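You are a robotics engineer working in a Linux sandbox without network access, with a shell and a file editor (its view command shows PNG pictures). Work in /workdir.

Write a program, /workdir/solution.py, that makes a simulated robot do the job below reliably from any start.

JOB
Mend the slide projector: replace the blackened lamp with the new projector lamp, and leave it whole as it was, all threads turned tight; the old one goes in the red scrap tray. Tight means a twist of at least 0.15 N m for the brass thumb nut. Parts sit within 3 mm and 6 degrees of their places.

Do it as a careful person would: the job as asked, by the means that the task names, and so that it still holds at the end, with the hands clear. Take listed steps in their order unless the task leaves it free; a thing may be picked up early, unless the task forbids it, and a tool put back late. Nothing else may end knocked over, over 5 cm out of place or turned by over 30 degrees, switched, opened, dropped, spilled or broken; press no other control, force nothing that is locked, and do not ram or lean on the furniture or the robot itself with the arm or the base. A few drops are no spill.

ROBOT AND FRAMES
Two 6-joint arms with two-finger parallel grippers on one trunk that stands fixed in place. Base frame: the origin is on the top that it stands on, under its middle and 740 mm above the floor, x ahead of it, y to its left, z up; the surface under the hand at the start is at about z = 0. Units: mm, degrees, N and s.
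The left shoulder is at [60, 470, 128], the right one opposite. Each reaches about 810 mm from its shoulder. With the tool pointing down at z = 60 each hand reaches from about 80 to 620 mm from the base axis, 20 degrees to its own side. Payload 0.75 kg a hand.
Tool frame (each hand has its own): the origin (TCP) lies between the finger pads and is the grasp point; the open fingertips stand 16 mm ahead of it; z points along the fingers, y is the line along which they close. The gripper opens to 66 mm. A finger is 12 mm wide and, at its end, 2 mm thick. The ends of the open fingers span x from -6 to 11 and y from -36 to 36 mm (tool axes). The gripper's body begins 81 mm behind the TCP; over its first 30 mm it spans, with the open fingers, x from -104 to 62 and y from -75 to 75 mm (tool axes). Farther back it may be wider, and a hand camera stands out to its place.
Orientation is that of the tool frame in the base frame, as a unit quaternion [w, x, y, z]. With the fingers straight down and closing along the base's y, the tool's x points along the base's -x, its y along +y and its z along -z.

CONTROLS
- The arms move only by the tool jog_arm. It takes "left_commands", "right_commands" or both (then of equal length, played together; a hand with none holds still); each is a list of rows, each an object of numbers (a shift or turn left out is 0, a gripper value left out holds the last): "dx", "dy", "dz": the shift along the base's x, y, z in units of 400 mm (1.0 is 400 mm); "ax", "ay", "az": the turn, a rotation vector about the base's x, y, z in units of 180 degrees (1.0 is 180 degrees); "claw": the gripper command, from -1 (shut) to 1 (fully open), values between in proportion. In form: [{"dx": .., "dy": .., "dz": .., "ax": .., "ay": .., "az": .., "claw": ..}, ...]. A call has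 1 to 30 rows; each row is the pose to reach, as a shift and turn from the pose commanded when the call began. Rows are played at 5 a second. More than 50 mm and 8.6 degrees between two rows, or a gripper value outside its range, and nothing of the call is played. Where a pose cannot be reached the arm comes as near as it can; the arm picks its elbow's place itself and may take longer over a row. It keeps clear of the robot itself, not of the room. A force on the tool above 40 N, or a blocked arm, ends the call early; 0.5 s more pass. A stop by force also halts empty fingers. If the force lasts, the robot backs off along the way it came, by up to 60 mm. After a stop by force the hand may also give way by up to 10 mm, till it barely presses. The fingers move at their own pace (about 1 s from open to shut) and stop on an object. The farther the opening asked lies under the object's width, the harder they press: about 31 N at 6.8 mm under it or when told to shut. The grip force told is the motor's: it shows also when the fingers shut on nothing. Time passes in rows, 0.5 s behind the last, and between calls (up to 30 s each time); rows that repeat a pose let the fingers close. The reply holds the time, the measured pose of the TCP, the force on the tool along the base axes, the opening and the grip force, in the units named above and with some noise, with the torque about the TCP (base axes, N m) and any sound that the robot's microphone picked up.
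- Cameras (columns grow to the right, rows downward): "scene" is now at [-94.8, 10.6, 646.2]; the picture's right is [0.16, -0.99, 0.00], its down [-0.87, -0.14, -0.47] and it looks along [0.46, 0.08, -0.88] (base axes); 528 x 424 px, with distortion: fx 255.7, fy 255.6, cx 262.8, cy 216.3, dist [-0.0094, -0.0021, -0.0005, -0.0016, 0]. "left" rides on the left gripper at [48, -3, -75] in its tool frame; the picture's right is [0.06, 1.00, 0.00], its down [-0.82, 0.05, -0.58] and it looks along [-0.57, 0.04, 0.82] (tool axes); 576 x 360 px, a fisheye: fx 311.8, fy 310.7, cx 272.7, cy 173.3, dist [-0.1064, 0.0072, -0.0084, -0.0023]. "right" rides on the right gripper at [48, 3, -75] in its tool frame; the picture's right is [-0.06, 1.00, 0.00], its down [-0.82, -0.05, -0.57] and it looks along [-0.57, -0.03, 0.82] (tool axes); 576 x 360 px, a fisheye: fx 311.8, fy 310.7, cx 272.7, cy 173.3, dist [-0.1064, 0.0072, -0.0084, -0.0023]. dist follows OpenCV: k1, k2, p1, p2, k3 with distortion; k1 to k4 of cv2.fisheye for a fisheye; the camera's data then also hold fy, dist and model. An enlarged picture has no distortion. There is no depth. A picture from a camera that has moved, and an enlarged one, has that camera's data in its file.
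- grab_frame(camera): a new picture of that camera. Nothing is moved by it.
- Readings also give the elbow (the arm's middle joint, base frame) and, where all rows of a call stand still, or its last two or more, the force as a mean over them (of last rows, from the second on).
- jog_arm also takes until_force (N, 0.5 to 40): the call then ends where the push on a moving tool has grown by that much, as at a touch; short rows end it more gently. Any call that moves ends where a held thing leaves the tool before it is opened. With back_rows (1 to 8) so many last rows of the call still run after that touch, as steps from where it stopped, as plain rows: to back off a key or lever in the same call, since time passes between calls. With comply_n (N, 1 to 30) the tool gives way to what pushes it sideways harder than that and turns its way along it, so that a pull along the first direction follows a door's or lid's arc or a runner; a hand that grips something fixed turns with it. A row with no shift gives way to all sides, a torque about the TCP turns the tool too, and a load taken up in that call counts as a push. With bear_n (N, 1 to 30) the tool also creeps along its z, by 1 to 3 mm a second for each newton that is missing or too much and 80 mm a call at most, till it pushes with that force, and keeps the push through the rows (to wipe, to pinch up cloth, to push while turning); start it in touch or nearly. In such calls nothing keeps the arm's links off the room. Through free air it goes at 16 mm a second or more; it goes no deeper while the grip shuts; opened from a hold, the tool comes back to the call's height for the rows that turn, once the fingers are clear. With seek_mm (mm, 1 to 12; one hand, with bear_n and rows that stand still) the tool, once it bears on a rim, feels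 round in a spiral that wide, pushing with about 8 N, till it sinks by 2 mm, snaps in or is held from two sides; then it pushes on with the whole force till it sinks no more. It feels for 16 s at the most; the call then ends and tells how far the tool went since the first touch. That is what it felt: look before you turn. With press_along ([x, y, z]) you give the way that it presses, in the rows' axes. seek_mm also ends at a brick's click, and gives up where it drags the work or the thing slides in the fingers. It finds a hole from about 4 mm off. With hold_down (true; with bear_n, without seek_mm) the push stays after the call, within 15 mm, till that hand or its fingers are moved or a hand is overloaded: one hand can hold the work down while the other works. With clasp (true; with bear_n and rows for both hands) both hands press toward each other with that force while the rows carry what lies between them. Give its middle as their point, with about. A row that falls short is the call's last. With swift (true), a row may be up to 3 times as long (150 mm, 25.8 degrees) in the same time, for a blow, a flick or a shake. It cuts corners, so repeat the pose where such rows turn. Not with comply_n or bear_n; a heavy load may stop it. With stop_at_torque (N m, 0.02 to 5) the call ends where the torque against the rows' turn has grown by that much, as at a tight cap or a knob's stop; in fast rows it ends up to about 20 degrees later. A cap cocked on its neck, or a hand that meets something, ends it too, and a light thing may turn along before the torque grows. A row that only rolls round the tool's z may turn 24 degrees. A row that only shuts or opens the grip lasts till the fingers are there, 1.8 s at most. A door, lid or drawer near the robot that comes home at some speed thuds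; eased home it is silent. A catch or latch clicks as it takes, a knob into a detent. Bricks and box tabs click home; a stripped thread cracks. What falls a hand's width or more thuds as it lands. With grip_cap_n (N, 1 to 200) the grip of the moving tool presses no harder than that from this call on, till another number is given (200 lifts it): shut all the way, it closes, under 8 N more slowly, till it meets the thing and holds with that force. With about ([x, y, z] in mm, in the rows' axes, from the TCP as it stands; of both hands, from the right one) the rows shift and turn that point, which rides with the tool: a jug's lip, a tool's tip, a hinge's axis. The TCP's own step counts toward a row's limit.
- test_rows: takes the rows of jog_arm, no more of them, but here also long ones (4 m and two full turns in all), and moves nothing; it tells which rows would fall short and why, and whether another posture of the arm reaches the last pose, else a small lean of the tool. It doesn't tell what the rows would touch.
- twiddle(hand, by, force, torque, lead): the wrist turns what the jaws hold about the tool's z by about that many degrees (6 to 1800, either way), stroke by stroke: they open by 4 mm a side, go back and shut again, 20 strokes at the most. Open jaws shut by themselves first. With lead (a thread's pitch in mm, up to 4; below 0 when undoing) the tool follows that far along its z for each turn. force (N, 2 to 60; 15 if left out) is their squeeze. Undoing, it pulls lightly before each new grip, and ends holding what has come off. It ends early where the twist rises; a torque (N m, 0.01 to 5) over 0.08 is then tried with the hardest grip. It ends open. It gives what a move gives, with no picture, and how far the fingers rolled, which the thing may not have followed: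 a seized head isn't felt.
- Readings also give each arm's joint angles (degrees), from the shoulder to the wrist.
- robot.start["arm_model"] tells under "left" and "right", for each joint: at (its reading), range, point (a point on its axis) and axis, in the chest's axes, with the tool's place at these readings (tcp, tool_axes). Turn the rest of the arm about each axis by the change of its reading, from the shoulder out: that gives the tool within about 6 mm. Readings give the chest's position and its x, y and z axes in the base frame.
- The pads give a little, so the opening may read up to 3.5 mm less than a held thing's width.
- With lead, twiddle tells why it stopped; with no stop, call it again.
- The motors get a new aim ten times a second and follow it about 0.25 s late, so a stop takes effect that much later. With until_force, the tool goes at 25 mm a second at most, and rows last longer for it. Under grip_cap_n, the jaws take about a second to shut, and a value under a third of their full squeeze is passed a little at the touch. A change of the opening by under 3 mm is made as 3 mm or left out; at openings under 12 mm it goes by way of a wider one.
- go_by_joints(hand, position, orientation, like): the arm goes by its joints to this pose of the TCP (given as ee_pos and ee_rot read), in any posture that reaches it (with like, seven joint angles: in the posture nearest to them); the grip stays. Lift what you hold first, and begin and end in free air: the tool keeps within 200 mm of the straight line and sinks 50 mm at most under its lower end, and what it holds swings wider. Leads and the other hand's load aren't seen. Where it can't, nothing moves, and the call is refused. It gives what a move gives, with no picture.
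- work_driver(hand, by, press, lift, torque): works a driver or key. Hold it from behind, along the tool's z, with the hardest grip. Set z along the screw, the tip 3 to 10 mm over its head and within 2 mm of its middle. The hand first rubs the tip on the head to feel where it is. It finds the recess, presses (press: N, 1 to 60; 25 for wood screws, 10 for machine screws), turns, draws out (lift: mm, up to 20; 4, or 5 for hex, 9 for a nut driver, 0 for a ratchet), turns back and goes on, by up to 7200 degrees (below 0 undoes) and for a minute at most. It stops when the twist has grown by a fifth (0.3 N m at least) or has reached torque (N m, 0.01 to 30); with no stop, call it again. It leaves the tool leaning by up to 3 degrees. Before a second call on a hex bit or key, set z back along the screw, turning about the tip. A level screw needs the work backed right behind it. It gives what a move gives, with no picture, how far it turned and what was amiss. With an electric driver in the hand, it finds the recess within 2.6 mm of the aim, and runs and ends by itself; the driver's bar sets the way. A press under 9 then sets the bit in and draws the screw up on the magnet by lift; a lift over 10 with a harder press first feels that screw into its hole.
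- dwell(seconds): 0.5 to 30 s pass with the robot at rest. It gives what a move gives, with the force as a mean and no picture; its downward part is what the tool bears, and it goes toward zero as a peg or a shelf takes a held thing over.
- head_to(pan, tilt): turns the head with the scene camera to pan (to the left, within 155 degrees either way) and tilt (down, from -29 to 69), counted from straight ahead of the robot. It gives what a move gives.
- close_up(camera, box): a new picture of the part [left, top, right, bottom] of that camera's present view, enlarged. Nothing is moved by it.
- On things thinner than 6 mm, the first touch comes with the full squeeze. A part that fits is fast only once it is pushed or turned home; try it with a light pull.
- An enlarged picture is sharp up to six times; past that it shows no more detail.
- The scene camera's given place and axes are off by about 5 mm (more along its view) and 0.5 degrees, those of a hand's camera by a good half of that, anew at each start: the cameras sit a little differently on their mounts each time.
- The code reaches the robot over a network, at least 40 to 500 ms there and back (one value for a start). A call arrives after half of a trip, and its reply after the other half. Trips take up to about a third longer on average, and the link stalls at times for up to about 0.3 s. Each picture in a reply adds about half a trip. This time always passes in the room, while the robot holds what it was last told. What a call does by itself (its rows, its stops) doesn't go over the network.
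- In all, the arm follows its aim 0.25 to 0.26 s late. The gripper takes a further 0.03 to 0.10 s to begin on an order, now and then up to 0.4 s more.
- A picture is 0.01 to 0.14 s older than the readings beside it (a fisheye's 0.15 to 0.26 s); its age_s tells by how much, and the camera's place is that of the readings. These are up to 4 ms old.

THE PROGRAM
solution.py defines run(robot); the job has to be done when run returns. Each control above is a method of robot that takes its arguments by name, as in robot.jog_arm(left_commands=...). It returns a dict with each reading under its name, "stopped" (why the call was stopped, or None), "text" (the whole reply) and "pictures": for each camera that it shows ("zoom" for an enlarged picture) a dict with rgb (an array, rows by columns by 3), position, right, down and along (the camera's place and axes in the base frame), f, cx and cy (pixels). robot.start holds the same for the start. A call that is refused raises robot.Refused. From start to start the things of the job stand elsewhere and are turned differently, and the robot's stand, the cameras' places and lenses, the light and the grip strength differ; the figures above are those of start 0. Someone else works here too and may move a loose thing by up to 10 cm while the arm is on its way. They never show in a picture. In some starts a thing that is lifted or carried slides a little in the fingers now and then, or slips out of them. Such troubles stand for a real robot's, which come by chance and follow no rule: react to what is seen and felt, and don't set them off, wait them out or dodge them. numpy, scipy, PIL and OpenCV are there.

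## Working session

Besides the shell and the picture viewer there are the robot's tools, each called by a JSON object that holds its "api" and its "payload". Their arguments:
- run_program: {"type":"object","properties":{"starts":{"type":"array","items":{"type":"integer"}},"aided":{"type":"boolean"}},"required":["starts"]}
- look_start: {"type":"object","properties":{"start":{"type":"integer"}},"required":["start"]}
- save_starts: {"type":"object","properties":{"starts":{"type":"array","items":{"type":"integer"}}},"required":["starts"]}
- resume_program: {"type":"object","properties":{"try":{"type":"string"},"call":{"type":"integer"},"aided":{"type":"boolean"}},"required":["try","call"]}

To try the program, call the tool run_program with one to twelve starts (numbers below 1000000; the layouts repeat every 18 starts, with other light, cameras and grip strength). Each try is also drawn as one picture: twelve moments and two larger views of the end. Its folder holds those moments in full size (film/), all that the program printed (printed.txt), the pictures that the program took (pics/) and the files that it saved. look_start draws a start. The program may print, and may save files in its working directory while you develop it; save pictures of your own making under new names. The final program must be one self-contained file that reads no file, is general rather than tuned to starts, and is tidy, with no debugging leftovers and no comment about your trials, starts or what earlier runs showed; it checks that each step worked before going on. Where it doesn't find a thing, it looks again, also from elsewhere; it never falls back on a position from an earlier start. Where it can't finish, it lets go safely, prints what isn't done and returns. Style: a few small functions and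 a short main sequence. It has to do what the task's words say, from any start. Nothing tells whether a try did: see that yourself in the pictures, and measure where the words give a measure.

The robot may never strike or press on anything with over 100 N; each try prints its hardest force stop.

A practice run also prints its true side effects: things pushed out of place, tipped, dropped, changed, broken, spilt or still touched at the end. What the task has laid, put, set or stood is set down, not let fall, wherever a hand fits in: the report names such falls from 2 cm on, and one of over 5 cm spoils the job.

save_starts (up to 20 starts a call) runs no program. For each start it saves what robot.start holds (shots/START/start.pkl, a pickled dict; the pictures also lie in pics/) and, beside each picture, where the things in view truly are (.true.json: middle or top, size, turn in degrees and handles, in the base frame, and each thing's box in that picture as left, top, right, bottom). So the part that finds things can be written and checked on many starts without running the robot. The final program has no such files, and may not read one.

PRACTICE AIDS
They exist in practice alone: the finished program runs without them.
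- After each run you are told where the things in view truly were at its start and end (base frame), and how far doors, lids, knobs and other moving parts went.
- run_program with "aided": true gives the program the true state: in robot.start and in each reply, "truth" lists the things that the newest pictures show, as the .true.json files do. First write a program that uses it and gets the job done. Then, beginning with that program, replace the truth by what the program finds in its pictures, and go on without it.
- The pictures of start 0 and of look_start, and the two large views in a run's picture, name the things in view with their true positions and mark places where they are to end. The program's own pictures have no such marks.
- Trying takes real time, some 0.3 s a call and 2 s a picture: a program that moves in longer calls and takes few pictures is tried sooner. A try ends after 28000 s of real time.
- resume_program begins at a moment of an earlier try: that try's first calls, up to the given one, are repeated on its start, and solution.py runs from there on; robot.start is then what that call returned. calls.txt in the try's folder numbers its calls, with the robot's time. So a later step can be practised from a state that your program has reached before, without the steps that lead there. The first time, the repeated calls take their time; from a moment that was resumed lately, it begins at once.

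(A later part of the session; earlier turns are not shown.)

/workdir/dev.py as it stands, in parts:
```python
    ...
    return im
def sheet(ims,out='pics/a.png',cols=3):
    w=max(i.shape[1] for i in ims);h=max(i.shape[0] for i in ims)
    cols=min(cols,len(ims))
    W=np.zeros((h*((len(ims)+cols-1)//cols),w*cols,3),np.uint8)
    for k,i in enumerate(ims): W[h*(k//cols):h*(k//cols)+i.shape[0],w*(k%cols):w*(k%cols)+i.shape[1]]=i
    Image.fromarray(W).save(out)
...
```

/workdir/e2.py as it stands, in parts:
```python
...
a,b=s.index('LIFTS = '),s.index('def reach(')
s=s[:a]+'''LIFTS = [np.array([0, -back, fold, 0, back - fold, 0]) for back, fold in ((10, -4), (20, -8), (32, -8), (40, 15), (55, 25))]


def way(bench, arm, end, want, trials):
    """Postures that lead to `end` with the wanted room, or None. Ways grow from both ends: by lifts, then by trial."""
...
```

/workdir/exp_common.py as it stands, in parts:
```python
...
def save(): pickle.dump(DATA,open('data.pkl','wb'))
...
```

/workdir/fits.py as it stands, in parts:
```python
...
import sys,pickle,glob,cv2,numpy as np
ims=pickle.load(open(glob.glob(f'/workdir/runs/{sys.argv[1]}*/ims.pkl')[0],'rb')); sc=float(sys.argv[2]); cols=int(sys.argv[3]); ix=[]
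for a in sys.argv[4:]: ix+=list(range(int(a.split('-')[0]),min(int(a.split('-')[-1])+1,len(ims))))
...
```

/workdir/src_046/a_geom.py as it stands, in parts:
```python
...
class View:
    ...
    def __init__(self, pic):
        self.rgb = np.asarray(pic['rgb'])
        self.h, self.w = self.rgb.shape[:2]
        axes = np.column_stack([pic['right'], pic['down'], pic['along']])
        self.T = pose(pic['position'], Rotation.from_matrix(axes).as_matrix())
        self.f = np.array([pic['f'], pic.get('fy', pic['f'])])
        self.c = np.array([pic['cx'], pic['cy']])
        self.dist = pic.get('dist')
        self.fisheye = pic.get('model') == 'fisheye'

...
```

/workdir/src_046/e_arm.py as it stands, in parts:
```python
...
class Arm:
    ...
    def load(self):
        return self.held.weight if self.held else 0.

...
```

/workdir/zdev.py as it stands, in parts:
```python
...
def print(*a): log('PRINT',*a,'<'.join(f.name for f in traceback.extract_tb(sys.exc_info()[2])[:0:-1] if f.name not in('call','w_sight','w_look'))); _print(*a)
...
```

{"api": "run_program", "payload": {"starts": [500004,500005,500006,500007,500008,500009,500010,500011,500012,500013]}}

```text
start 500004: the program ran to its end; ended at 1002 s after 603 calls; force stops 0; side effects: none; picture: runs/048_start500004/film.png
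truly, at the start (base frame, mm): slide projector middle [149.0, 99.0, 87.0], turned -87.0 degrees; lamp hood middle [146.0, 164.0, 107.0], turned -87.0 degrees; new projector lamp middle [234.0, -230.0, 24.0], turned -48.0 degrees; brass thumb nut middle [108.0, 163.0, 178.0], turned -87.0 degrees; brass thumb nut middle [184.0, 166.0, 178.0], turned -87.0 degrees; scrap top [260.0, 330.0, 4.0], turned -104.0 degrees; projector leaflet middle [563.0, 394.0, 133.0], turned -96.0 degrees; red scrap tray middle [260.0, 330.0, 15.0], turned -104.0 degrees; spare lamp parts board middle [268.0, -240.0, 11.0], turned -69.0 degrees
truly, at the end (base frame, mm): slide projector middle [149.0, 98.0, 87.0], turned -87.0 degrees; lamp hood middle [146.0, 163.0, 106.0], turned -87.0 degrees; new projector lamp middle [146.0, 164.0, 79.0], turned -19.0 degrees; brass thumb nut middle [108.0, 162.0, 178.0], turned -47.0 degrees; brass thumb nut middle [184.0, 166.0, 178.0], turned -41.0 degrees; blackened lamp middle [252.0, 326.0, 20.0], turned 151.0 degrees; scrap top [260.0, 329.0, 4.0], turned -104.0 degrees; red scrap tray middle [260.0, 329.0, 15.0], turned -104.0 degrees; projector leaflet middle [563.0, 394.0, 133.0], turned -96.0 degrees; spare lamp parts board middle [268.0, -240.0, 11.0], turned -69.0 degrees
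truly, parts that move: toaster browning dial turns from 0 (shut) to 250 (open) degrees: 100 at the start, 100 to 100 on the way, 100 at the end
Trouble: the heat baffle is not where it should be
Done.

start 500005: the program ran to its end; ended at 968 s after 654 calls; force stops 0; side effects: none; picture: runs/048_start500005/film.png
truly, at the start (base frame, mm): slide projector middle [185.0, 13.0, 87.0], turned -84.0 degrees; lamp hood middle [179.0, 79.0, 107.0], turned -84.0 degrees; new projector lamp middle [196.0, -228.0, 24.0], turned -127.0 degrees; brass thumb nut middle [141.0, 75.0, 178.0], turned -84.0 degrees; brass thumb nut middle [217.0, 83.0, 178.0], turned -84.0 degrees; scrap top [173.0, 290.0, 4.0], turned -111.0 degrees; red scrap tray middle [173.0, 290.0, 15.0], turned -111.0 degrees; spare lamp parts board middle [169.0, -263.0, 11.0], turned -74.0 degrees; projector leaflet middle [555.0, 399.0, 133.0], turned -96.0 degrees
truly, at the end (base frame, mm): slide projector middle [185.0, 13.0, 87.0], turned -84.0 degrees; lamp hood middle [179.0, 79.0, 106.0], turned -84.0 degrees; new projector lamp middle [179.0, 79.0, 79.0], turned -7.0 degrees; brass thumb nut middle [141.0, 75.0, 178.0], turned -42.0 degrees; brass thumb nut middle [217.0, 82.0, 178.0], turned -58.0 degrees; blackened lamp middle [174.0, 283.0, 20.0], turned 126.0 degrees; scrap top [173.0, 290.0, 4.0], turned -111.0 degrees; projector leaflet middle [555.0, 399.0, 133.0], turned -96.0 degrees; red scrap tray middle [173.0, 290.0, 15.0], turned -111.0 degrees; spare lamp parts board middle [170.0, -263.0, 11.0], turned -74.0 degrees
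truly, parts that move: toaster browning dial turns from 0 (shut) to 250 (open) degrees: 100 at the start, 100 to 100 on the way, 100 at the end
Done.

start 500006: the program ran to its end; ended at 1073 s after 720 calls; force stops 0; side effects: none; picture: runs/048_start500006/film.png
truly, at the start (base frame, mm): slide projector middle [246.0, 37.0, 87.0], turned -114.0 degrees; lamp hood middle [273.0, 97.0, 107.0], turned -114.0 degrees; new projector lamp middle [270.0, -278.0, 24.0], turned 91.0 degrees; brass thumb nut middle [239.0, 113.0, 178.0], turned -114.0 degrees; brass thumb nut middle [308.0, 81.0, 178.0], turned -114.0 degrees; scrap top [224.0, 345.0, 4.0], turned -68.0 degrees; red scrap tray middle [224.0, 345.0, 15.0], turned -68.0 degrees; spare lamp parts board middle [233.0, -244.0, 11.0], turned -77.0 degrees; projector leaflet middle [543.0, 413.0, 133.0], turned -89.0 degrees
truly, at the end (base frame, mm): slide projector middle [246.0, 37.0, 87.0], turned -114.0 degrees; lamp hood middle [273.0, 96.0, 106.0], turned -115.0 degrees; new projector lamp middle [273.0, 97.0, 79.0], turned -34.0 degrees; brass thumb nut middle [239.0, 113.0, 178.0], turned -78.0 degrees; brass thumb nut middle [308.0, 81.0, 178.0], turned -116.0 degrees; blackened lamp middle [234.0, 340.0, 20.0], turned -22.0 degrees; scrap top [224.0, 345.0, 4.0], turned -68.0 degrees; red scrap tray middle [224.0, 345.0, 15.0], turned -68.0 degrees; projector leaflet middle [543.0, 413.0, 133.0], turned -89.0 degrees; spare lamp parts board middle [233.0, -244.0, 11.0], turned -77.0 degrees
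truly, parts that move: toaster browning dial turns from 0 (shut) to 250 (open) degrees: 100 at the start, 100 to 100 on the way, 100 at the end; toaster lever slides from 0 (shut) to 76 (open) mm: -0 at the start, -0 to -0 on the way, -0 at the end
Done.

start 500007: the program ran to its end; ended at 1072 s after 617 calls; force stops 0; side effects: none; picture: runs/048_start500007/film.png
truly, at the start (base frame, mm): slide projector middle [161.0, 0.0, 87.0], turned -79.0 degrees; lamp hood middle [149.0, 65.0, 107.0], turned -79.0 degrees; new projector lamp middle [92.0, -307.0, 24.0], turned -164.0 degrees; brass thumb nut middle [111.0, 58.0, 178.0], turned -79.0 degrees; brass thumb nut middle [186.0, 72.0, 178.0], turned -79.0 degrees; scrap top [70.0, 252.0, 4.0], turned -116.0 degrees; projector leaflet middle [407.0, 361.0, 133.0], turned -88.0 degrees; red scrap tray middle [70.0, 252.0, 15.0], turned -116.0 degrees; spare lamp parts board middle [117.0, -282.0, 11.0], turned -102.0 degrees
truly, at the end (base frame, mm): slide projector middle [161.0, 0.0, 87.0], turned -79.0 degrees; lamp hood middle [150.0, 65.0, 106.0], turned -79.0 degrees; new projector lamp middle [149.0, 65.0, 79.0], turned -155.0 degrees; brass thumb nut middle [112.0, 58.0, 178.0], turned -38.0 degrees; brass thumb nut middle [186.0, 72.0, 178.0], turned -39.0 degrees; blackened lamp middle [73.0, 254.0, 20.0], turned -56.0 degrees; scrap top [70.0, 252.0, 4.0], turned -116.0 degrees; projector leaflet middle [407.0, 361.0, 133.0], turned -88.0 degrees; spare lamp parts board middle [117.0, -282.0, 11.0], turned -102.0 degrees
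Done.

start 500008: the program ran to its end; ended at 1079 s after 770 calls; force stops 0; side effects: none; picture: runs/048_start500008/film.png
truly, at the start (base frame, mm): slide projector middle [184.0, 91.0, 87.0], turned 38.0 degrees; lamp hood middle [132.0, 50.0, 107.0], turned 38.0 degrees; new projector lamp middle [353.0, 182.0, 24.0], turned 56.0 degrees; brass thumb nut middle [156.0, 21.0, 178.0], turned 38.0 degrees; brass thumb nut middle [109.0, 80.0, 178.0], turned 38.0 degrees; scrap top [-4.0, -202.0, 4.0], turned 49.0 degrees; spare lamp parts board middle [352.0, 226.0, 11.0], turned 33.0 degrees
truly, at the end (base frame, mm): slide projector middle [184.0, 92.0, 87.0], turned 38.0 degrees; lamp hood middle [133.0, 49.0, 106.0], turned 38.0 degrees; new projector lamp middle [132.0, 51.0, 79.0], turned 160.0 degrees; brass thumb nut middle [156.0, 21.0, 178.0], turned 76.0 degrees; brass thumb nut middle [109.0, 80.0, 178.0], turned 77.0 degrees; blackened lamp middle [-2.0, -202.0, 20.0], turned 139.0 degrees; scrap top [-4.0, -202.0, 4.0], turned 49.0 degrees; spare lamp parts board middle [352.0, 226.0, 11.0], turned 33.0 degrees
Done.

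start 500009: the program ran to its end; ended at 980 s after 715 calls; force stops 0; side effects: none; picture: runs/048_start500009/film.png
truly, at the start (base frame, mm): slide projector middle [229.0, 52.0, 87.0], turned -129.0 degrees; lamp hood middle [270.0, 104.0, 107.0], turned -129.0 degrees; new projector lamp middle [174.0, -249.0, 22.0], turned -133.0 degrees; brass thumb nut middle [241.0, 127.0, 178.0], turned -129.0 degrees; brass thumb nut middle [300.0, 80.0, 178.0], turned -129.0 degrees; scrap top [154.0, 310.0, 4.0], turned -72.0 degrees; red scrap tray middle [154.0, 310.0, 15.0], turned -72.0 degrees; projector leaflet middle [497.0, 395.0, 133.0], turned -87.0 degrees; spare lamp parts board middle [226.0, -279.0, 11.0], turned -96.0 degrees
truly, at the end (base frame, mm): slide projector middle [229.0, 52.0, 87.0], turned -129.0 degrees; lamp hood middle [270.0, 104.0, 106.0], turned -129.0 degrees; new projector lamp middle [270.0, 104.0, 79.0], turned -69.0 degrees; brass thumb nut middle [241.0, 127.0, 178.0], turned -172.0 degrees; brass thumb nut middle [300.0, 80.0, 178.0], turned -126.0 degrees; blackened lamp middle [143.0, 323.0, 20.0], turned 144.0 degrees; scrap top [154.0, 310.0, 4.0], turned -72.0 degrees; projector leaflet middle [497.0, 395.0, 133.0], turned -87.0 degrees; red scrap tray middle [154.0, 310.0, 15.0], turned -72.0 degrees; spare lamp parts board middle [226.0, -279.0, 11.0], turned -96.0 degrees
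truly, parts that move: toaster browning dial turns from 0 (shut) to 250 (open) degrees: 100 at the start, 100 to 100 on the way, 100 at the end
Done.

start 500010: the program ran to its end; ended at 953 s after 678 calls; force stops 0; side effects: none; picture: runs/048_start500010/film.png
truly, at the start (base frame, mm): slide projector middle [221.0, -26.0, 87.0], turned -120.0 degrees; lamp hood middle [254.0, 31.0, 107.0], turned -120.0 degrees; new projector lamp middle [275.0, -318.0, 24.0], turned 139.0 degrees; brass thumb nut middle [222.0, 50.0, 178.0], turned -120.0 degrees; brass thumb nut middle [287.0, 12.0, 178.0], turned -120.0 degrees; scrap top [203.0, 387.0, 4.0], turned -119.0 degrees; spare lamp parts board middle [243.0, -279.0, 11.0], turned -103.0 degrees; red scrap tray middle [203.0, 387.0, 15.0], turned -119.0 degrees; projector leaflet middle [540.0, 409.0, 133.0], turned -90.0 degrees
truly, at the end (base frame, mm): slide projector middle [221.0, -26.0, 87.0], turned -120.0 degrees; lamp hood middle [254.0, 30.0, 106.0], turned -120.0 degrees; new projector lamp middle [254.0, 31.0, 79.0], turned -60.0 degrees; brass thumb nut middle [222.0, 50.0, 178.0], turned -83.0 degrees; brass thumb nut middle [287.0, 12.0, 178.0], turned -119.0 degrees; blackened lamp middle [213.0, 395.0, 20.0], turned -13.0 degrees; scrap top [203.0, 387.0, 4.0], turned -119.0 degrees; red scrap tray middle [203.0, 387.0, 15.0], turned -119.0 degrees; projector leaflet middle [540.0, 409.0, 133.0], turned -90.0 degrees; spare lamp parts board middle [243.0, -279.0, 11.0], turned -103.0 degrees; toaster browning dial middle [80.0, 732.0, 38.0], turned to 100.0 degrees (shut 0.0, open 250.0)
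truly, parts that move: toaster browning dial turns from 0 (shut) to 250 (open) degrees: 100 at the start, 100 to 100 on the way, 100 at the end; toaster cancel button slides from 0 (shut) to 2 (open) mm: -0 at the start, -0 to -0 on the way, -0 at the end
Done.

start 500011: the program ran to its end; ended at 1014 s after 635 calls; force stops 0; side effects: none; picture: runs/048_start500011/film.png
truly, at the start (base frame, mm): slide projector middle [258.0, 19.0, 87.0], turned -130.0 degrees; lamp hood middle [300.0, 70.0, 107.0], turned -130.0 degrees; new projector lamp middle [165.0, -312.0, 24.0], turned 67.0 degrees; brass thumb nut middle [270.0, 94.0, 178.0], turned -130.0 degrees; brass thumb nut middle [329.0, 46.0, 178.0], turned -130.0 degrees; scrap top [105.0, 289.0, 4.0], turned -129.0 degrees; projector leaflet middle [469.0, 402.0, 133.0], turned -95.0 degrees; red scrap tray middle [105.0, 289.0, 15.0], turned -129.0 degrees; spare lamp parts board middle [145.0, -270.0, 11.0], turned -101.0 degrees
truly, at the end (base frame, mm): slide projector middle [258.0, 19.0, 87.0], turned -130.0 degrees; lamp hood middle [299.0, 69.0, 106.0], turned -130.0 degrees; new projector lamp middle [300.0, 70.0, 79.0], turned -67.0 degrees; brass thumb nut middle [270.0, 94.0, 178.0], turned -89.0 degrees; brass thumb nut middle [329.0, 46.0, 178.0], turned -84.0 degrees; blackened lamp middle [113.0, 283.0, 20.0], turned -54.0 degrees; scrap top [105.0, 289.0, 4.0], turned -129.0 degrees; projector leaflet middle [469.0, 402.0, 133.0], turned -95.0 degrees; spare lamp parts board middle [145.0, -270.0, 11.0], turned -101.0 degrees; red scrap tray middle [105.0, 289.0, 15.0], turned -129.0 degrees
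Done.

start 500012: the program ran to its end; ended at 980 s after 665 calls; force stops 0; side effects: none; picture: runs/048_start500012/film.png
truly, at the start (base frame, mm): slide projector middle [291.0, 11.0, 87.0], turned 102.0 degrees; lamp hood middle [304.0, -54.0, 107.0], turned 102.0 degrees; new projector lamp middle [316.0, 172.0, 16.0], turned -130.0 degrees; brass thumb nut middle [341.0, -46.0, 178.0], turned 102.0 degrees; brass thumb nut middle [267.0, -61.0, 178.0], turned 102.0 degrees; scrap top [40.0, -166.0, 4.0], turned 72.0 degrees; red scrap tray middle [40.0, -166.0, 15.0], turned 72.0 degrees; spare lamp parts board middle [442.0, 297.0, 11.0], turned 18.0 degrees
truly, at the end (base frame, mm): slide projector middle [291.0, 11.0, 87.0], turned 102.0 degrees; lamp hood middle [304.0, -55.0, 106.0], turned 101.0 degrees; new projector lamp middle [304.0, -54.0, 79.0], turned -125.0 degrees; brass thumb nut middle [341.0, -46.0, 178.0], turned 139.0 degrees; brass thumb nut middle [267.0, -61.0, 178.0], turned 143.0 degrees; blackened lamp middle [53.0, -182.0, 20.0], turned 148.0 degrees; scrap top [40.0, -166.0, 4.0], turned 72.0 degrees; spare lamp parts board middle [442.0, 297.0, 11.0], turned 18.0 degrees
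truly, parts that move: toaster browning dial turns from 0 (shut) to 250 (open) degrees: 100 at the start, 100 to 100 on the way, 100 at the end; toaster cancel button slides from 0 (shut) to 2 (open) mm: -0 at the start, -0 to -0 on the way, -0 at the end
Done.

start 500013: the program ran to its end; ended at 860 s after 667 calls; force stops 0; side effects: none; picture: runs/048_start500013/film.png
truly, at the start (base frame, mm): slide projector middle [215.0, 179.0, 87.0], turned 9.0 degrees; lamp hood middle [150.0, 168.0, 107.0], turned 9.0 degrees; new projector lamp middle [489.0, 305.0, 24.0], turned -119.0 degrees; brass thumb nut middle [156.0, 130.0, 178.0], turned 9.0 degrees; brass thumb nut middle [144.0, 205.0, 178.0], turned 9.0 degrees; scrap top [25.0, -204.0, 4.0], turned 26.0 degrees; spare lamp parts board middle [483.0, 269.0, 11.0], turned 55.0 degrees
truly, at the end (base frame, mm): slide projector middle [215.0, 179.0, 87.0], turned 9.0 degrees; lamp hood middle [150.0, 167.0, 106.0], turned 10.0 degrees; new projector lamp middle [150.0, 168.0, 79.0], turned -116.0 degrees; brass thumb nut middle [156.0, 130.0, 178.0], turned 50.0 degrees; brass thumb nut middle [144.0, 205.0, 178.0], turned 43.0 degrees; blackened lamp middle [22.0, -191.0, 20.0], turned 118.0 degrees; scrap top [25.0, -203.0, 4.0], turned 26.0 degrees; spare lamp parts board middle [483.0, 269.0, 11.0], turned 55.0 degrees
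Trouble: the old lamp is not where it should be
Done.
```

```bash
cd /workdir && cat > sheet.py <<'EOF'
"""sheet.py RUN : for each start the pictures of chimney and baffle back on their seats, and the end"""
import sys,glob,json
from dev import *
rows=[]
for d in sorted(glob.glob(f'runs/{sys.argv[1]}*')):
    fs=sorted(glob.glob(d+'/pics/*_zoom.png'),key=lambda f:int(os.path.basename(f).split('_')[0]))
    ims=[np.array(Image.open(f).convert('RGB')) for f in fs]
    def copper(im):
        t=np.log(im[::4,::4]+4.); return np.mean((t[...,0]-t[...,1]>.33)&(t[...,2]-t[...,1]<-.2)&(t[...,2]-t[...,1]>-.75))
    P=np.array([json.load(open(f[:-4]+'.json'))['position'] for f in fs]); c=np.array([copper(i) for i in ims])
    big=[i for i in range(len(fs)) if c[i]>.04 and P[i,2]>240 and i>len(fs)*.6]
    runs=np.split(big,np.nonzero(np.diff(big)>1)[0]+1); r=max(runs,key=len); k=r[-1]
    pick=[r[0]-5,r[0]-4,k,len(fs)-1]
    cells=[cv2.resize(ims[i],(200,200),interpolation=cv2.INTER_AREA) for i in pick[1:]]
    cv2.putText(cells[0],d[-6:],(3,14),0,.5,(255,255,0),2); rows.append(np.hstack(cells))
if len(rows)%2: rows.append(rows[0]*0)
Image.fromarray(np.vstack([np.hstack(rows[i:i+2]) for i in range(0,len(rows),2)])).save('pics/a.png')
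EOF
python3 sheet.py 048; for s in 500004 500013; do grep -v "jog_arm$\|close_up$\|go_by_joints$" runs/048_start$s/calls.txt | head; done
```

```text
2 1.6 s grab_frame
33 48.2 s grab_frame
191 345.9 s grab_frame
2 1.3 s grab_frame
34 37.4 s grab_frame
```

View /workdir/pics/a.png

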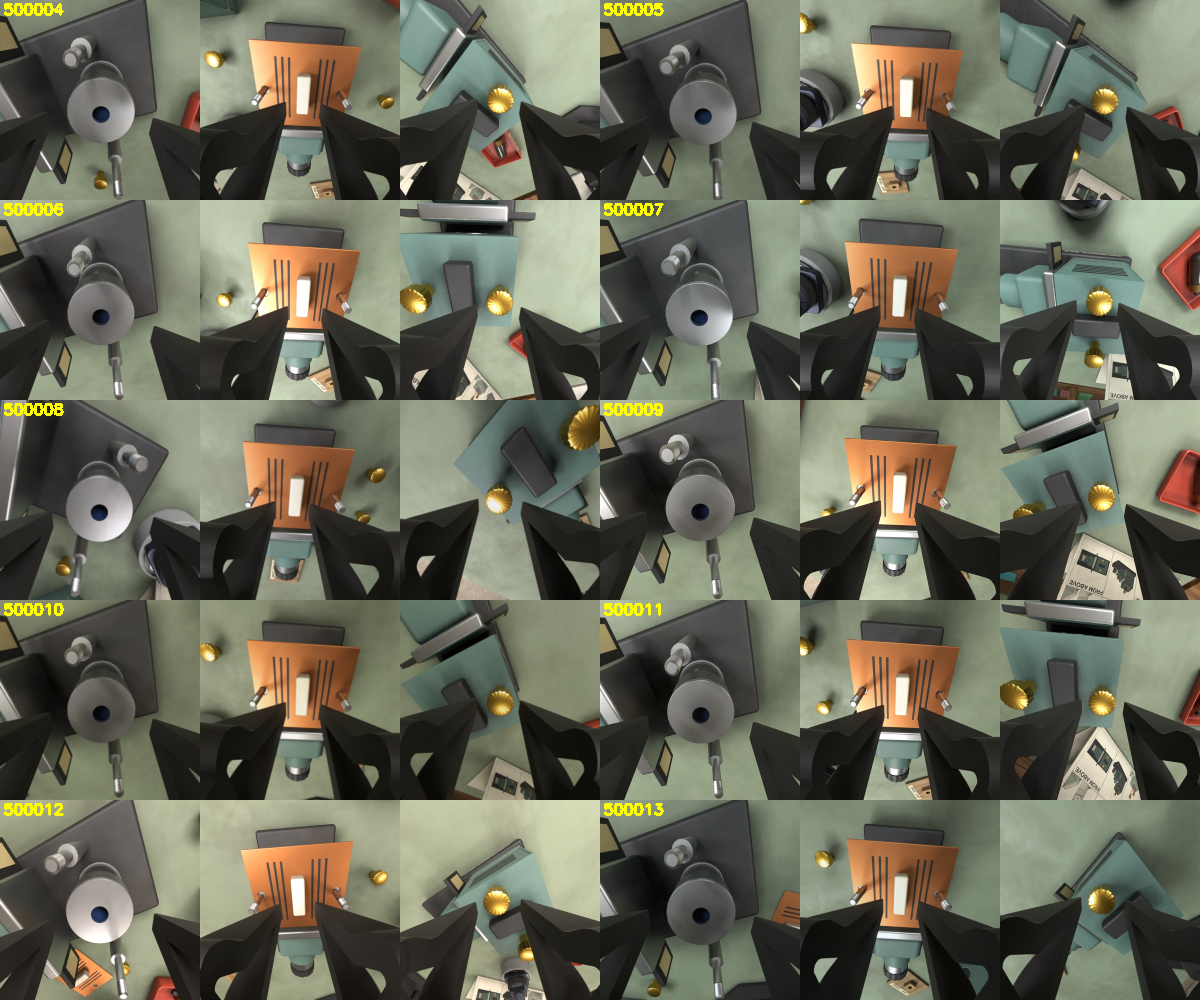

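```bash
cd /workdir && cmp solution.py final_048.py && echo same && wc solution.py && ls runs | tail -15 && cat runs/048_start500004/printed.txt && echo ---- && cat runs/048_start500013/printed.txt && ls runs/048_start500004 && ls runs/048_start500004/pics | wc -l
```

```text
same
 2138 12815 96983 solution.py
046_start400026
046_start400027
046_start400028
046_start400030
047_start400030
048_start500004
048_start500005
048_start500006
048_start500007
048_start500008
048_start500009
048_start500010
048_start500011
048_start500012
048_start500013
Trouble: the heat baffle is not where it should be
Done.
----
Trouble: the old lamp is not where it should be
Done.
calls.txt
film
film.png
pics
printed.txt
solution.py
198
```

```bash
cd /workdir && sed -n 165,215p runs/048_start500004/calls.txt | cut -c1-200; ls runs/048_start500004/pics | grep png | tr '\n' ' '
```

```text
165 298.4 s jog_arm
166 299.7 s jog_arm
167 301.4 s jog_arm
168 301.7 s close_up
169 303.2 s jog_arm
170 305.0 s go_by_joints
171 305.3 s close_up
172 306.8 s jog_arm
173 308.2 s jog_arm
174 308.7 s close_up
175 310.3 s jog_arm
176 311.5 s jog_arm
177 312.6 s jog_arm
178 314.1 s jog_arm
179 315.1 s jog_arm
180 317.4 s jog_arm
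181 319.3 s jog_arm
182 319.7 s close_up
183 331.9 s go_by_joints
184 334.8 s go_by_joints
185 335.1 s close_up
186 337.6 s jog_arm
187 339.0 s jog_arm
188 340.8 s jog_arm
189 342.9 s go_by_joints
190 345.6 s go_by_joints
191 345.9 s grab_frame
192 346.5 s close_up
193 350.1 s jog_arm
194 352.7 s go_by_joints
195 353.1 s close_up
196 354.5 s jog_arm
197 355.9 s jog_arm
198 356.3 s close_up
199 357.9 s jog_arm
200 359.1 s jog_arm
201 360.2 s jog_arm
202 361.8 s jog_arm
203 362.9 s jog_arm
204 365.2 s jog_arm
205 369.8 s jog_arm
206 370.1 s close_up
207 371.7 s go_by_joints
208 373.5 s go_by_joints
209 373.9 s close_up
210 375.8 s jog_arm
211 376.9 s jog_arm
212 378.2 s jog_arm
213 379.4 s jog_arm
214 380.7 s jog_arm
215 382.0 s jog_arm
000_left.png 000_right.png 000_scene.png 002_scene.png 003_zoom.png 004_zoom.png 006_zoom.png 010_zoom.png 013_zoom.png 015_zoom.png 018_zoom.png 020_zoom.png 024_zoom.png 028_zoom.png 031_zoom.png 033_zoom.png 036_zoom.png 038_zoom.png 041_scene.png 042_zoom.png 043_zoom.png 044_zoom.png 048_zoom.png 084_zoom.png 086_zoom.png 089_zoom.png 103_zoom.png 109_zoom.png 150_zoom.png 153_zoom.png 167_zoom.png 171_zoom.png 174_zoom.png 185_zoom.png 189_zoom.png 202_zoom.png 205_zoom.png 208_zoom.png 217_zoom.png 221_zoom.png 227_scene.png 228_zoom.png 231_zoom.png 234_zoom.png 243_zoom.png 246_zoom.png 259_zoom.png 262_zoom.png 265_zoom.png 275_zoom.png 278_zoom.png 281_zoom.png 296_zoom.png 297_zoom.png 301_zoom.png 302_zoom.png 305_zoom.png 306_zoom.png 315_zoom.png 317_zoom.png 320_zoom.png 323_zoom.png 338_zoom.png 340_zoom.png 342_zoom.png 358_zoom.png 361_zoom.png 364_zoom.png 374_zoom.png 378_zoom.png 380_zoom.png 386_zoom.png 403_zoom.png 407_zoom.png 410_zoom.png 422_zoom.png 425_zoom.png 427_zoom.png 434_zoom.png 448_zoom.png 451_zoom.png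 454_zoom.png 464_zoom.png 469_zoom.png 471_zoom.png 481_zoom.png 499_zoom.png 503_zoom.png 506_zoom.png 514_zoom.png 517_zoom.png 519_zoom.png 560_zoom.png 565_zoom.png 568_zoom.png 580_zoom.png 584_zoom.png 586_zoom.png 658_zoom.png 
```

```bash
cd /workdir && cat > mont.py <<'E'
import sys,glob,os
from PIL import Image, ImageDraw
run=sys.argv[1]; lo,hi=int(sys.argv[2]),int(sys.argv[3])
fs=[f for f in sorted(glob.glob(f'runs/{run}/pics/*.png')) if lo<=int(os.path.basename(f)[:3])<=hi]
W,H=420,300; n=len(fs); c=4; r=(n+c-1)//c
im=Image.new('RGB',(W*c,H*r))
for i,f in enumerate(fs):
    p=Image.open(f).convert('RGB'); p.thumbnail((W,H))
    ImageDraw.Draw(p).text((3,3),os.path.basename(f),fill=(255,255,0))
    im.paste(p,(W*(i%c),H*(i//c)))
im.save(sys.argv[4])
print(n)
E
python3 mont.py 048_start500004 165 235 pics/a.png; grep -n "grab_frame\|close_up" runs/048_start500004/calls.txt | awk '{print $1,$2,$4}' | sed -n 20,48p | tr '\n' ';'; cat src/i_main.py
```

```text
14
39:39 56.3 close_up;66:66 128.0 close_up;67:67 128.6 close_up;70:70 132.6 close_up;82:82 147.8 close_up;87:87 158.3 close_up;121:121 237.2 close_up;124:124 241.0 close_up;136:136 256.0 close_up;140:140 262.6 close_up;143:143 265.9 close_up;153:153 281.8 close_up;156:156 286.4 close_up;168:168 301.7 close_up;171:171 305.3 close_up;174:174 308.7 close_up;182:182 319.7 close_up;185:185 335.1 close_up;191:191 345.9 grab_frame;192:192 346.5 close_up;195:195 353.1 close_up;198:198 356.3 close_up;206:206 370.1 close_up;209:209 373.9 close_up;221:221 389.0 close_up;224:224 392.6 close_up;227:227 395.9 close_up;236:236 410.7 close_up;239:239 415.6 close_up;

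# ---------------------------------------------------------------- the job

def lifts_by(bench, part, hold):
    """Whether the main arm has the reach and the room to lift a part off the projector by that hold."""
    goals = [raised(part.now() @ hold.T, height) for height in (0, CLEAR + 5 - part.seat[2, 3])]
    rating = rate_path(bench, bench.main, goals, hold.width, [*bench.nuts, bench.hood, part])
    return rating is not None and rating[0] > -4


def prepare(bench):
    survey(bench)
    for part in (bench.hood, bench.baffle):
        part.holds = [hold for hold in part.holds if lifts_by(bench, part, hold)] or part.holds
    reserve(bench)


def take_off(bench, part):
    arm = bench.main
    if part.on is bench.projector:
        (unscrew if part in bench.nuts else pick)(bench, arm, part)
    if part.on is arm:
        park(bench, arm)


def throw_out(bench, lamp):
    for _ in range(8):
        arm = next_arm(bench, lamp)
        if in_tray(bench, lamp):
            bench.reserved = []
            return
        if lamp.on is bench.projector:
            pick(bench, bench.main, lamp)
        elif lamp.on is None:
            pick_up(bench, lamp)
        elif lamp.on is arm:
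            scrap(bench, arm)
        elif not (by_top(lamp) and hand_over(bench, lamp.on, lamp.side_holds[:12])):
            park(bench, lamp.on, shared=True)
    raise Trouble('the old lamp is not in the tray')


def put_on(bench, part):
    arm = bench.main
    rest(bench, bench.other(arm))
    if part.on is not bench.projector:
        fetch(bench, part)
    elif part not in bench.nuts:
        pick(bench, arm, part)
    if part in bench.nuts:
        screw_on(bench, arm, part)
    else:
        seat(bench, arm)
    far, turn = misfit(bench, arm, part)
    if far > 2.4 or turn > 4:
        raise Trouble('the %s does not sit right' % part.name)


def steps_of(bench):
    """The job as (words, step, things)."""
    covers = [*bench.nuts, bench.hood, bench.baffle, bench.chimney]
    return [('look round', prepare, ()),
            *[('take off the ' + part.name, take_off, (part,)) for part in covers],
            ('scrap the old lamp', throw_out, (bench.old,)),
            *[('fit the ' + part.name, put_on, (part,)) for part in (bench.new, *reversed(covers))],
            ('draw back', draw_back, ())]


def back_off(bench, arm):
    if arm.held:
        at_projector = norm((arm.held.middle() - bench.projector.now()[:3, 3])[:2]) < 50
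        arm.go(raised(arm.now(), max(CLEAR - arm.held.now()[2, 3], 0) if at_projector else 25), 6)
    elif np.abs(arm.q - REST).max() > 8:
        arm.jaws(np.clip(arm.width + 10, 30, 66))
        arm.go(backed(arm.now(), 35), 10)


def recover(bench):
    """After a trouble: draw the hands back, and find what was lost."""
    for arm in bench.arms:
        with suppress(Trouble):
            back_off(bench, arm)
    for thing in bench.things:
        if thing.lost:
            find_again(bench, thing)
            thing.lost = False


def attempt(bench, step, things, tries=5):
    """Tells whether the step got done."""
    for count in range(tries):
        try:
            if count:
                recover(bench)
            step(bench, *things)
            return True
        except (Trouble, bench.robot.Refused, np.linalg.LinAlgError) as trouble:
            print('Trouble:', trouble)
    return False


def give_up(bench):
    """Set down what is held, on a free place or else right below the hand, and draw back."""
    for arm in bench.arms:
        if arm.held and not attempt(bench, park, (arm,), 2) and arm.held:
            with suppress(Trouble, bench.robot.Refused):
                arm.feel(raised(arm.now(), -arm.now()[2, 3]), -UP, 3)
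                let_go(arm, None)
    attempt(bench, draw_back, (), 2)


def run(robot):
    bench = Bench(robot)
    steps = steps_of(bench)
    for i, (_, step, things) in enumerate(steps):
        if not attempt(bench, step, things):
            give_up(bench)
            print('Not done:', ', '.join(what for what, _, _ in steps[i:]))
            return
    print('Done.')
```

View /workdir/pics/a.png

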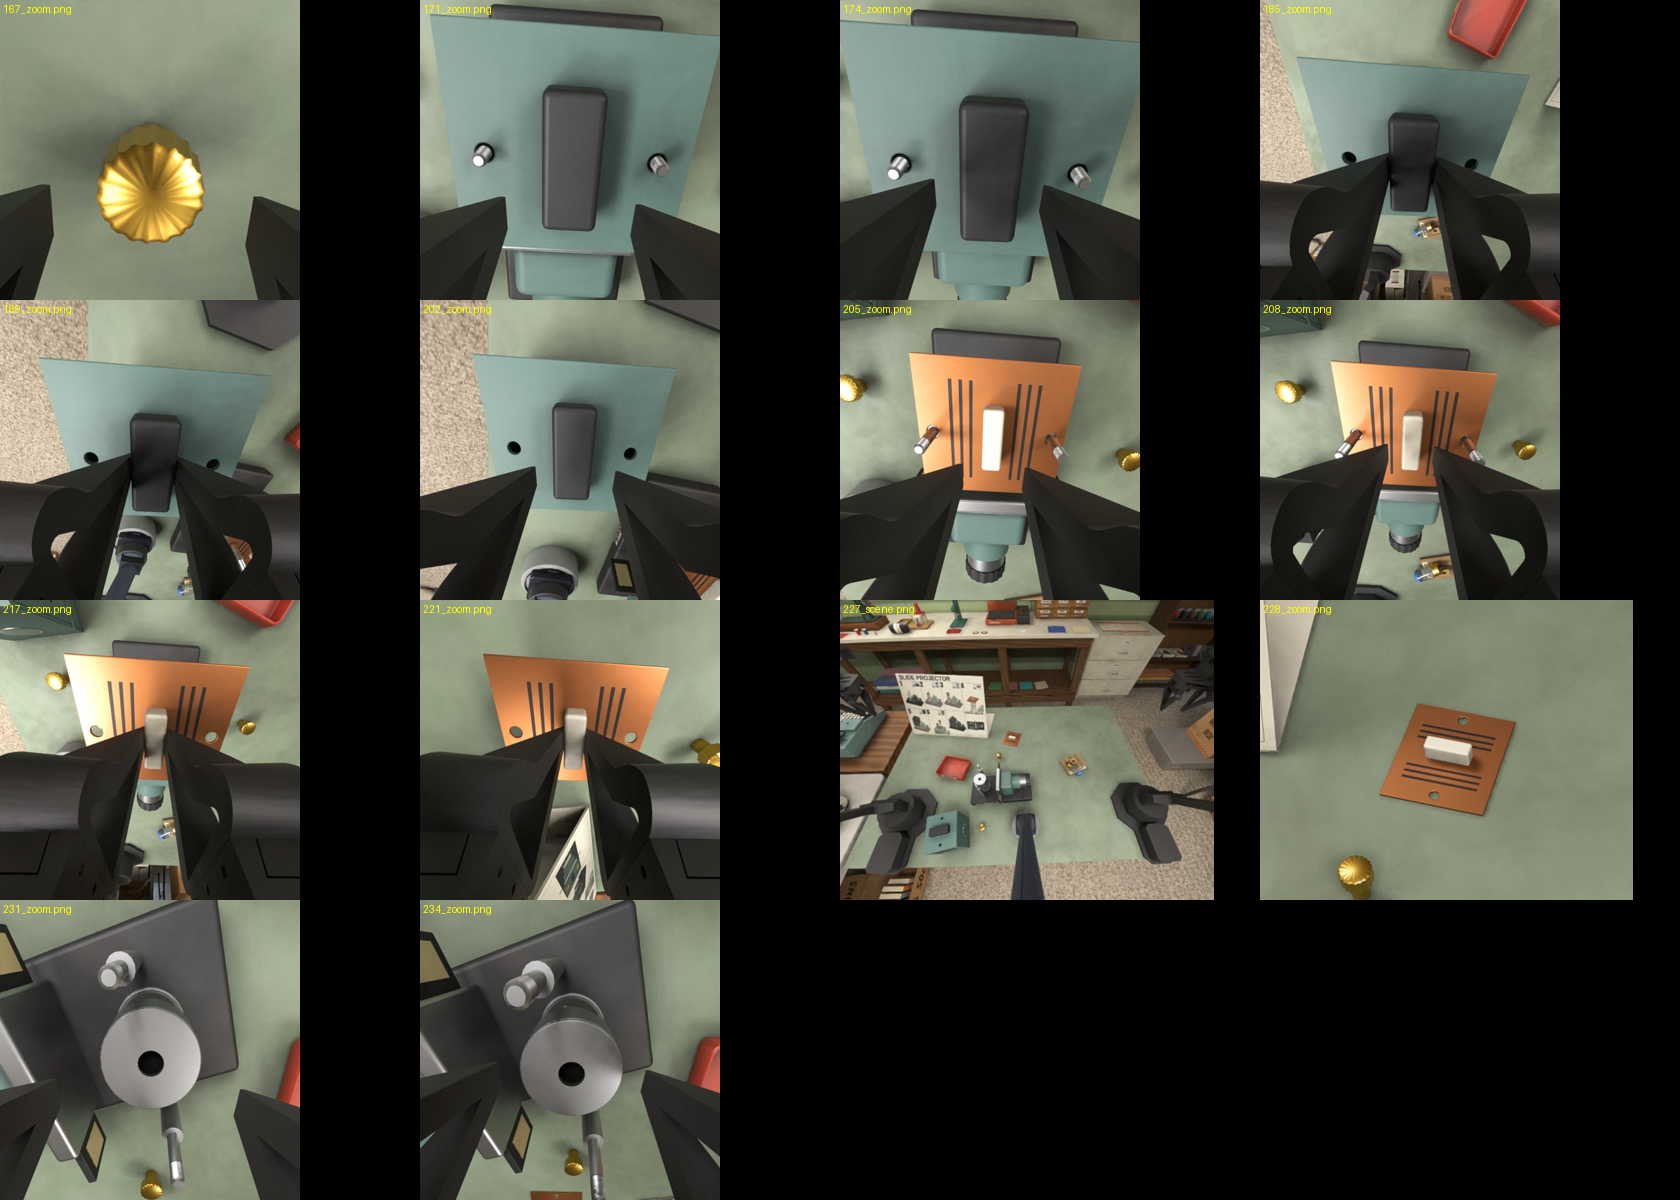

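```bash
cd /workdir && grep -n "is not where it should be" -B22 -A6 solution.py | head -120; grep -n "^def park" -A45 solution.py; cat runs/048_start500004/pics/221_zoom.json | head -c 900
```

```text
739-HAND = blocks(((-22, 24), (-75, 75), (-112, -78)), ((-28, 28), (-32, 32), (-230, -105)),
740-              ((-106, -20), (-24, 24), (-142, -92)), ((20, 62), (-10, 10), (-100, -70)))
741-FOREARM = blocks(((-35, 35), (-35, 35), (-30, 320)))
742-UPPER_ARM = blocks(((-40, 40), (-35, 35), (165, 330)))
743-POLE = Shape([Solid([(x - z * 0.3, y, z) for x, y, z in product((-26, 26), (-26, 26), (0, 520))]),
744-              box((-48, 48), (-48, 48), (0, 20))],
745-             [((-48, -48, 0), (48, 48, 20))] +
746-             [((-50 - z * 0.3, -26, z), (26 - z * 0.3, 26, z + 80)) for z in range(0, 640, 80)])
747-FOOT = blocks(((-105, 105), (-45, 45), (-128, -103)), ((-75, 75), (-100, 100), (-128, -103)),
748-              ((-60, 60), (-60, 60), (-128, 60)), ((-210, -50), (-50, 50), (-128, -45)),
749-              around=[((-76, -76, -128), (76, 76, 62)), ((-100, -100, -128), (100, 100, -30))])
750-
751-
752-# ---------------------------------------------------------------- what is believed, the head and the arms
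753-
754-class Trouble(Exception):
755-    """A step did not work."""
756-
757-
758-def lose(thing):
759-    """Give the step up; the thing is to be searched for before the next try."""
760-    thing.lost = True
761:    raise Trouble('the %s is not where it should be' % thing.name)
762-
763-
764-class Belief:
765-    """A Gaussian over named groups of numbers, improved by measurements."""
766-
767-    def __init__(self, **spreads):
1713:def parking(bench, arm, shared):
1714-    """Free poses on the table for the held thing: near the projector or, if shared, where both arms reach it."""
1715-    thing, lie, shapes = arm.held, laid(bench, arm.held), bench.obstacles(arm) + bench.reserved
1716-    near, arms = (np.array([300, 0]), (arm, *bench.arms)) if shared else (bench.projector.now()[:3, 3], (arm,))
1717-    yaw = bearing(thing.now()[:, 1]) - 90 - bearing(thing.middle() - arm.chain.shoulder) if lie[2, 2] > 0.9 else 90
1718-    for spot in bare_spots(bench, near, arms, np.sort(thing.size)[1] / 2, shapes):
1719-        for turn in (0, 45, -45, 90, -90, 135, -135, 180):
1720-            place = thing.resting(spot, yaw + turn + bearing(spot - arm.chain.shoulder[:2]), lie)
1721-            room = bench.clearance(apply(place, thing.skin), shapes).min()
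1722-            if room < 8:
1723-                break
1724-            if room > 22 and (by_top(thing) and not shared or takeable(bench, thing, place)):
1725-                yield place
1726-
1727-
1728:def park(bench, arm, shared=False):
1729-    thing = arm.held
1730-    put(bench, arm, parking(bench, arm, shared))
1731-    check(bench, arm, thing, 4.)
1732-
1733-
1734-def meeting(bench, giver, holds):
1735-    """Where a held thing can be passed on: its pose, the giver's posture and the taker's holds, or None."""
1736-    thing, taker = giver.held, bench.other(giver)
1737-    top, side = np.array([0, 180, 90, -90, 45, -45, 135, -135]) - 70, (0, 25, -25)
1738-    upper, turns, holds = (giver, top, turned(holds, side)) if by_top(thing) else (taker, side, turned(holds, top))
1739-
1740-    def rate(at):
1741-        for turn in turns:
1742-            tool = at @ spin(2, turn) @ inv(thing.T)
1743-            mine = rate_path(bench, giver, [backed(tool, 40), tool], other=[])
1744-            if mine and mine[0] > 10:
1745-                with suppress(Trouble):
1746-                    hold, qs = best_hold(bench, taker, thing, holds, 0, at, giver.shapes(mine[1][-1]))
1747-                    theirs = taker.shapes(qs[0], hold.width)
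1748-                    return bench.room(giver, mine[1], giver.span + GAP, [thing], theirs), mine[1]
1749-
1750-    spots = [np.array(p, float) for p in product((260, 330, 190), (0, 70, -70), (290, 340))]
1751-    poses = [flat(*p, bearing(upper.chain.shoulder - p)) @ spin(1, lean) @ pose(-50 * UP)
1752-             for lean in (45, 30, 60) for p in spots]
1753-    with suppress(Trouble):
1754-        at, qs = choose(poses, rate, 'pass the %s on' % thing.name)
1755-        return at, qs[-1], holds
1756-
1757-
1758-def hand_over(bench, giver, holds):
1759-    """Pass a round thing on; one arm holds it by its top, the other by its side. Tells whether there was a way."""
1760-    thing, taker = giver.held, bench.other(giver)
1761-    rest(bench, taker)
1762-    plan = meeting(bench, giver, holds)
1763-    if plan is None:
1764-        return False
1765-    at, q, holds = plan
1766-    swing(bench, giver, q)
1767-    bench.look(giver, thing, 1.)
1768-    thing.T = thing.T @ spin(2, bearing((inv(thing.now()) @ at)[:, 0]))
1769-    grip(bench, taker, thing, lambda _: holds, 0)
1770-    giver.held = None
1771-    giver.jaws(giver.span + GAP)
1772-    giver.go(backed(giver.now(), 45), 12)
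1773-    rest(bench, giver)
{"position": [426.1, 10.3, 132.7], "right": [-0.975, 0.219, -0.0352], "down": [0.1451, 0.7497, 0.6457], "along": [0.1678, 0.6245, -0.7628], "f": 282.0, "cx": 299.9, "cy": 306.9, "age_s": 0.232}
```

```bash
cd /workdir && ls runs/048_start500013/pics | grep png | tr '\n' ' '; python3 mont.py 048_start500013 245 345 pics/a.png
```

```text
000_left.png 000_right.png 000_scene.png 002_scene.png 003_zoom.png 004_zoom.png 006_zoom.png 010_zoom.png 012_zoom.png 014_zoom.png 017_zoom.png 019_zoom.png 023_zoom.png 026_zoom.png 029_zoom.png 031_zoom.png 033_zoom.png 036_zoom.png 039_scene.png 040_zoom.png 041_zoom.png 042_zoom.png 046_zoom.png 091_zoom.png 095_zoom.png 107_zoom.png 112_zoom.png 149_zoom.png 152_zoom.png 164_zoom.png 169_zoom.png 172_zoom.png 183_zoom.png 186_zoom.png 199_zoom.png 202_zoom.png 205_zoom.png 216_zoom.png 220_zoom.png 233_zoom.png 237_zoom.png 238_zoom.png 242_zoom.png 251_zoom.png 256_zoom.png 267_zoom.png 272_zoom.png 276_zoom.png 279_zoom.png 282_zoom.png 292_zoom.png 294_zoom.png 297_zoom.png 300_zoom.png 314_zoom.png 316_zoom.png 318_zoom.png 333_zoom.png 334_zoom.png 339_zoom.png 340_zoom.png 344_zoom.png 345_zoom.png 358_zoom.png 360_zoom.png 373_zoom.png 379_zoom.png 382_zoom.png 394_zoom.png 398_zoom.png 401_zoom.png 404_zoom.png 416_zoom.png 418_zoom.png 420_zoom.png 433_zoom.png 436_zoom.png 439_zoom.png 440_zoom.png 448_zoom.png 449_zoom.png 453_zoom.png 455_zoom.png 464_zoom.png 477_zoom.png 481_zoom.png 484_zoom.png 495_zoom.png 499_zoom.png 501_zoom.png 510_zoom.png 525_zoom.png 528_zoom.png 531_zoom.png 542_zoom.png 545_zoom.png 547_zoom.png 557_zoom.png 573_zoom.png 577_zoom.png 580_zoom.png 591_zoom.png 595_zoom.png 597_zoom.png 650_zoom.png 654_zoom.png 657_zoom.png 668_zoom.png 672_zoom.png 674_zoom.png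 719_zoom.png 20
```

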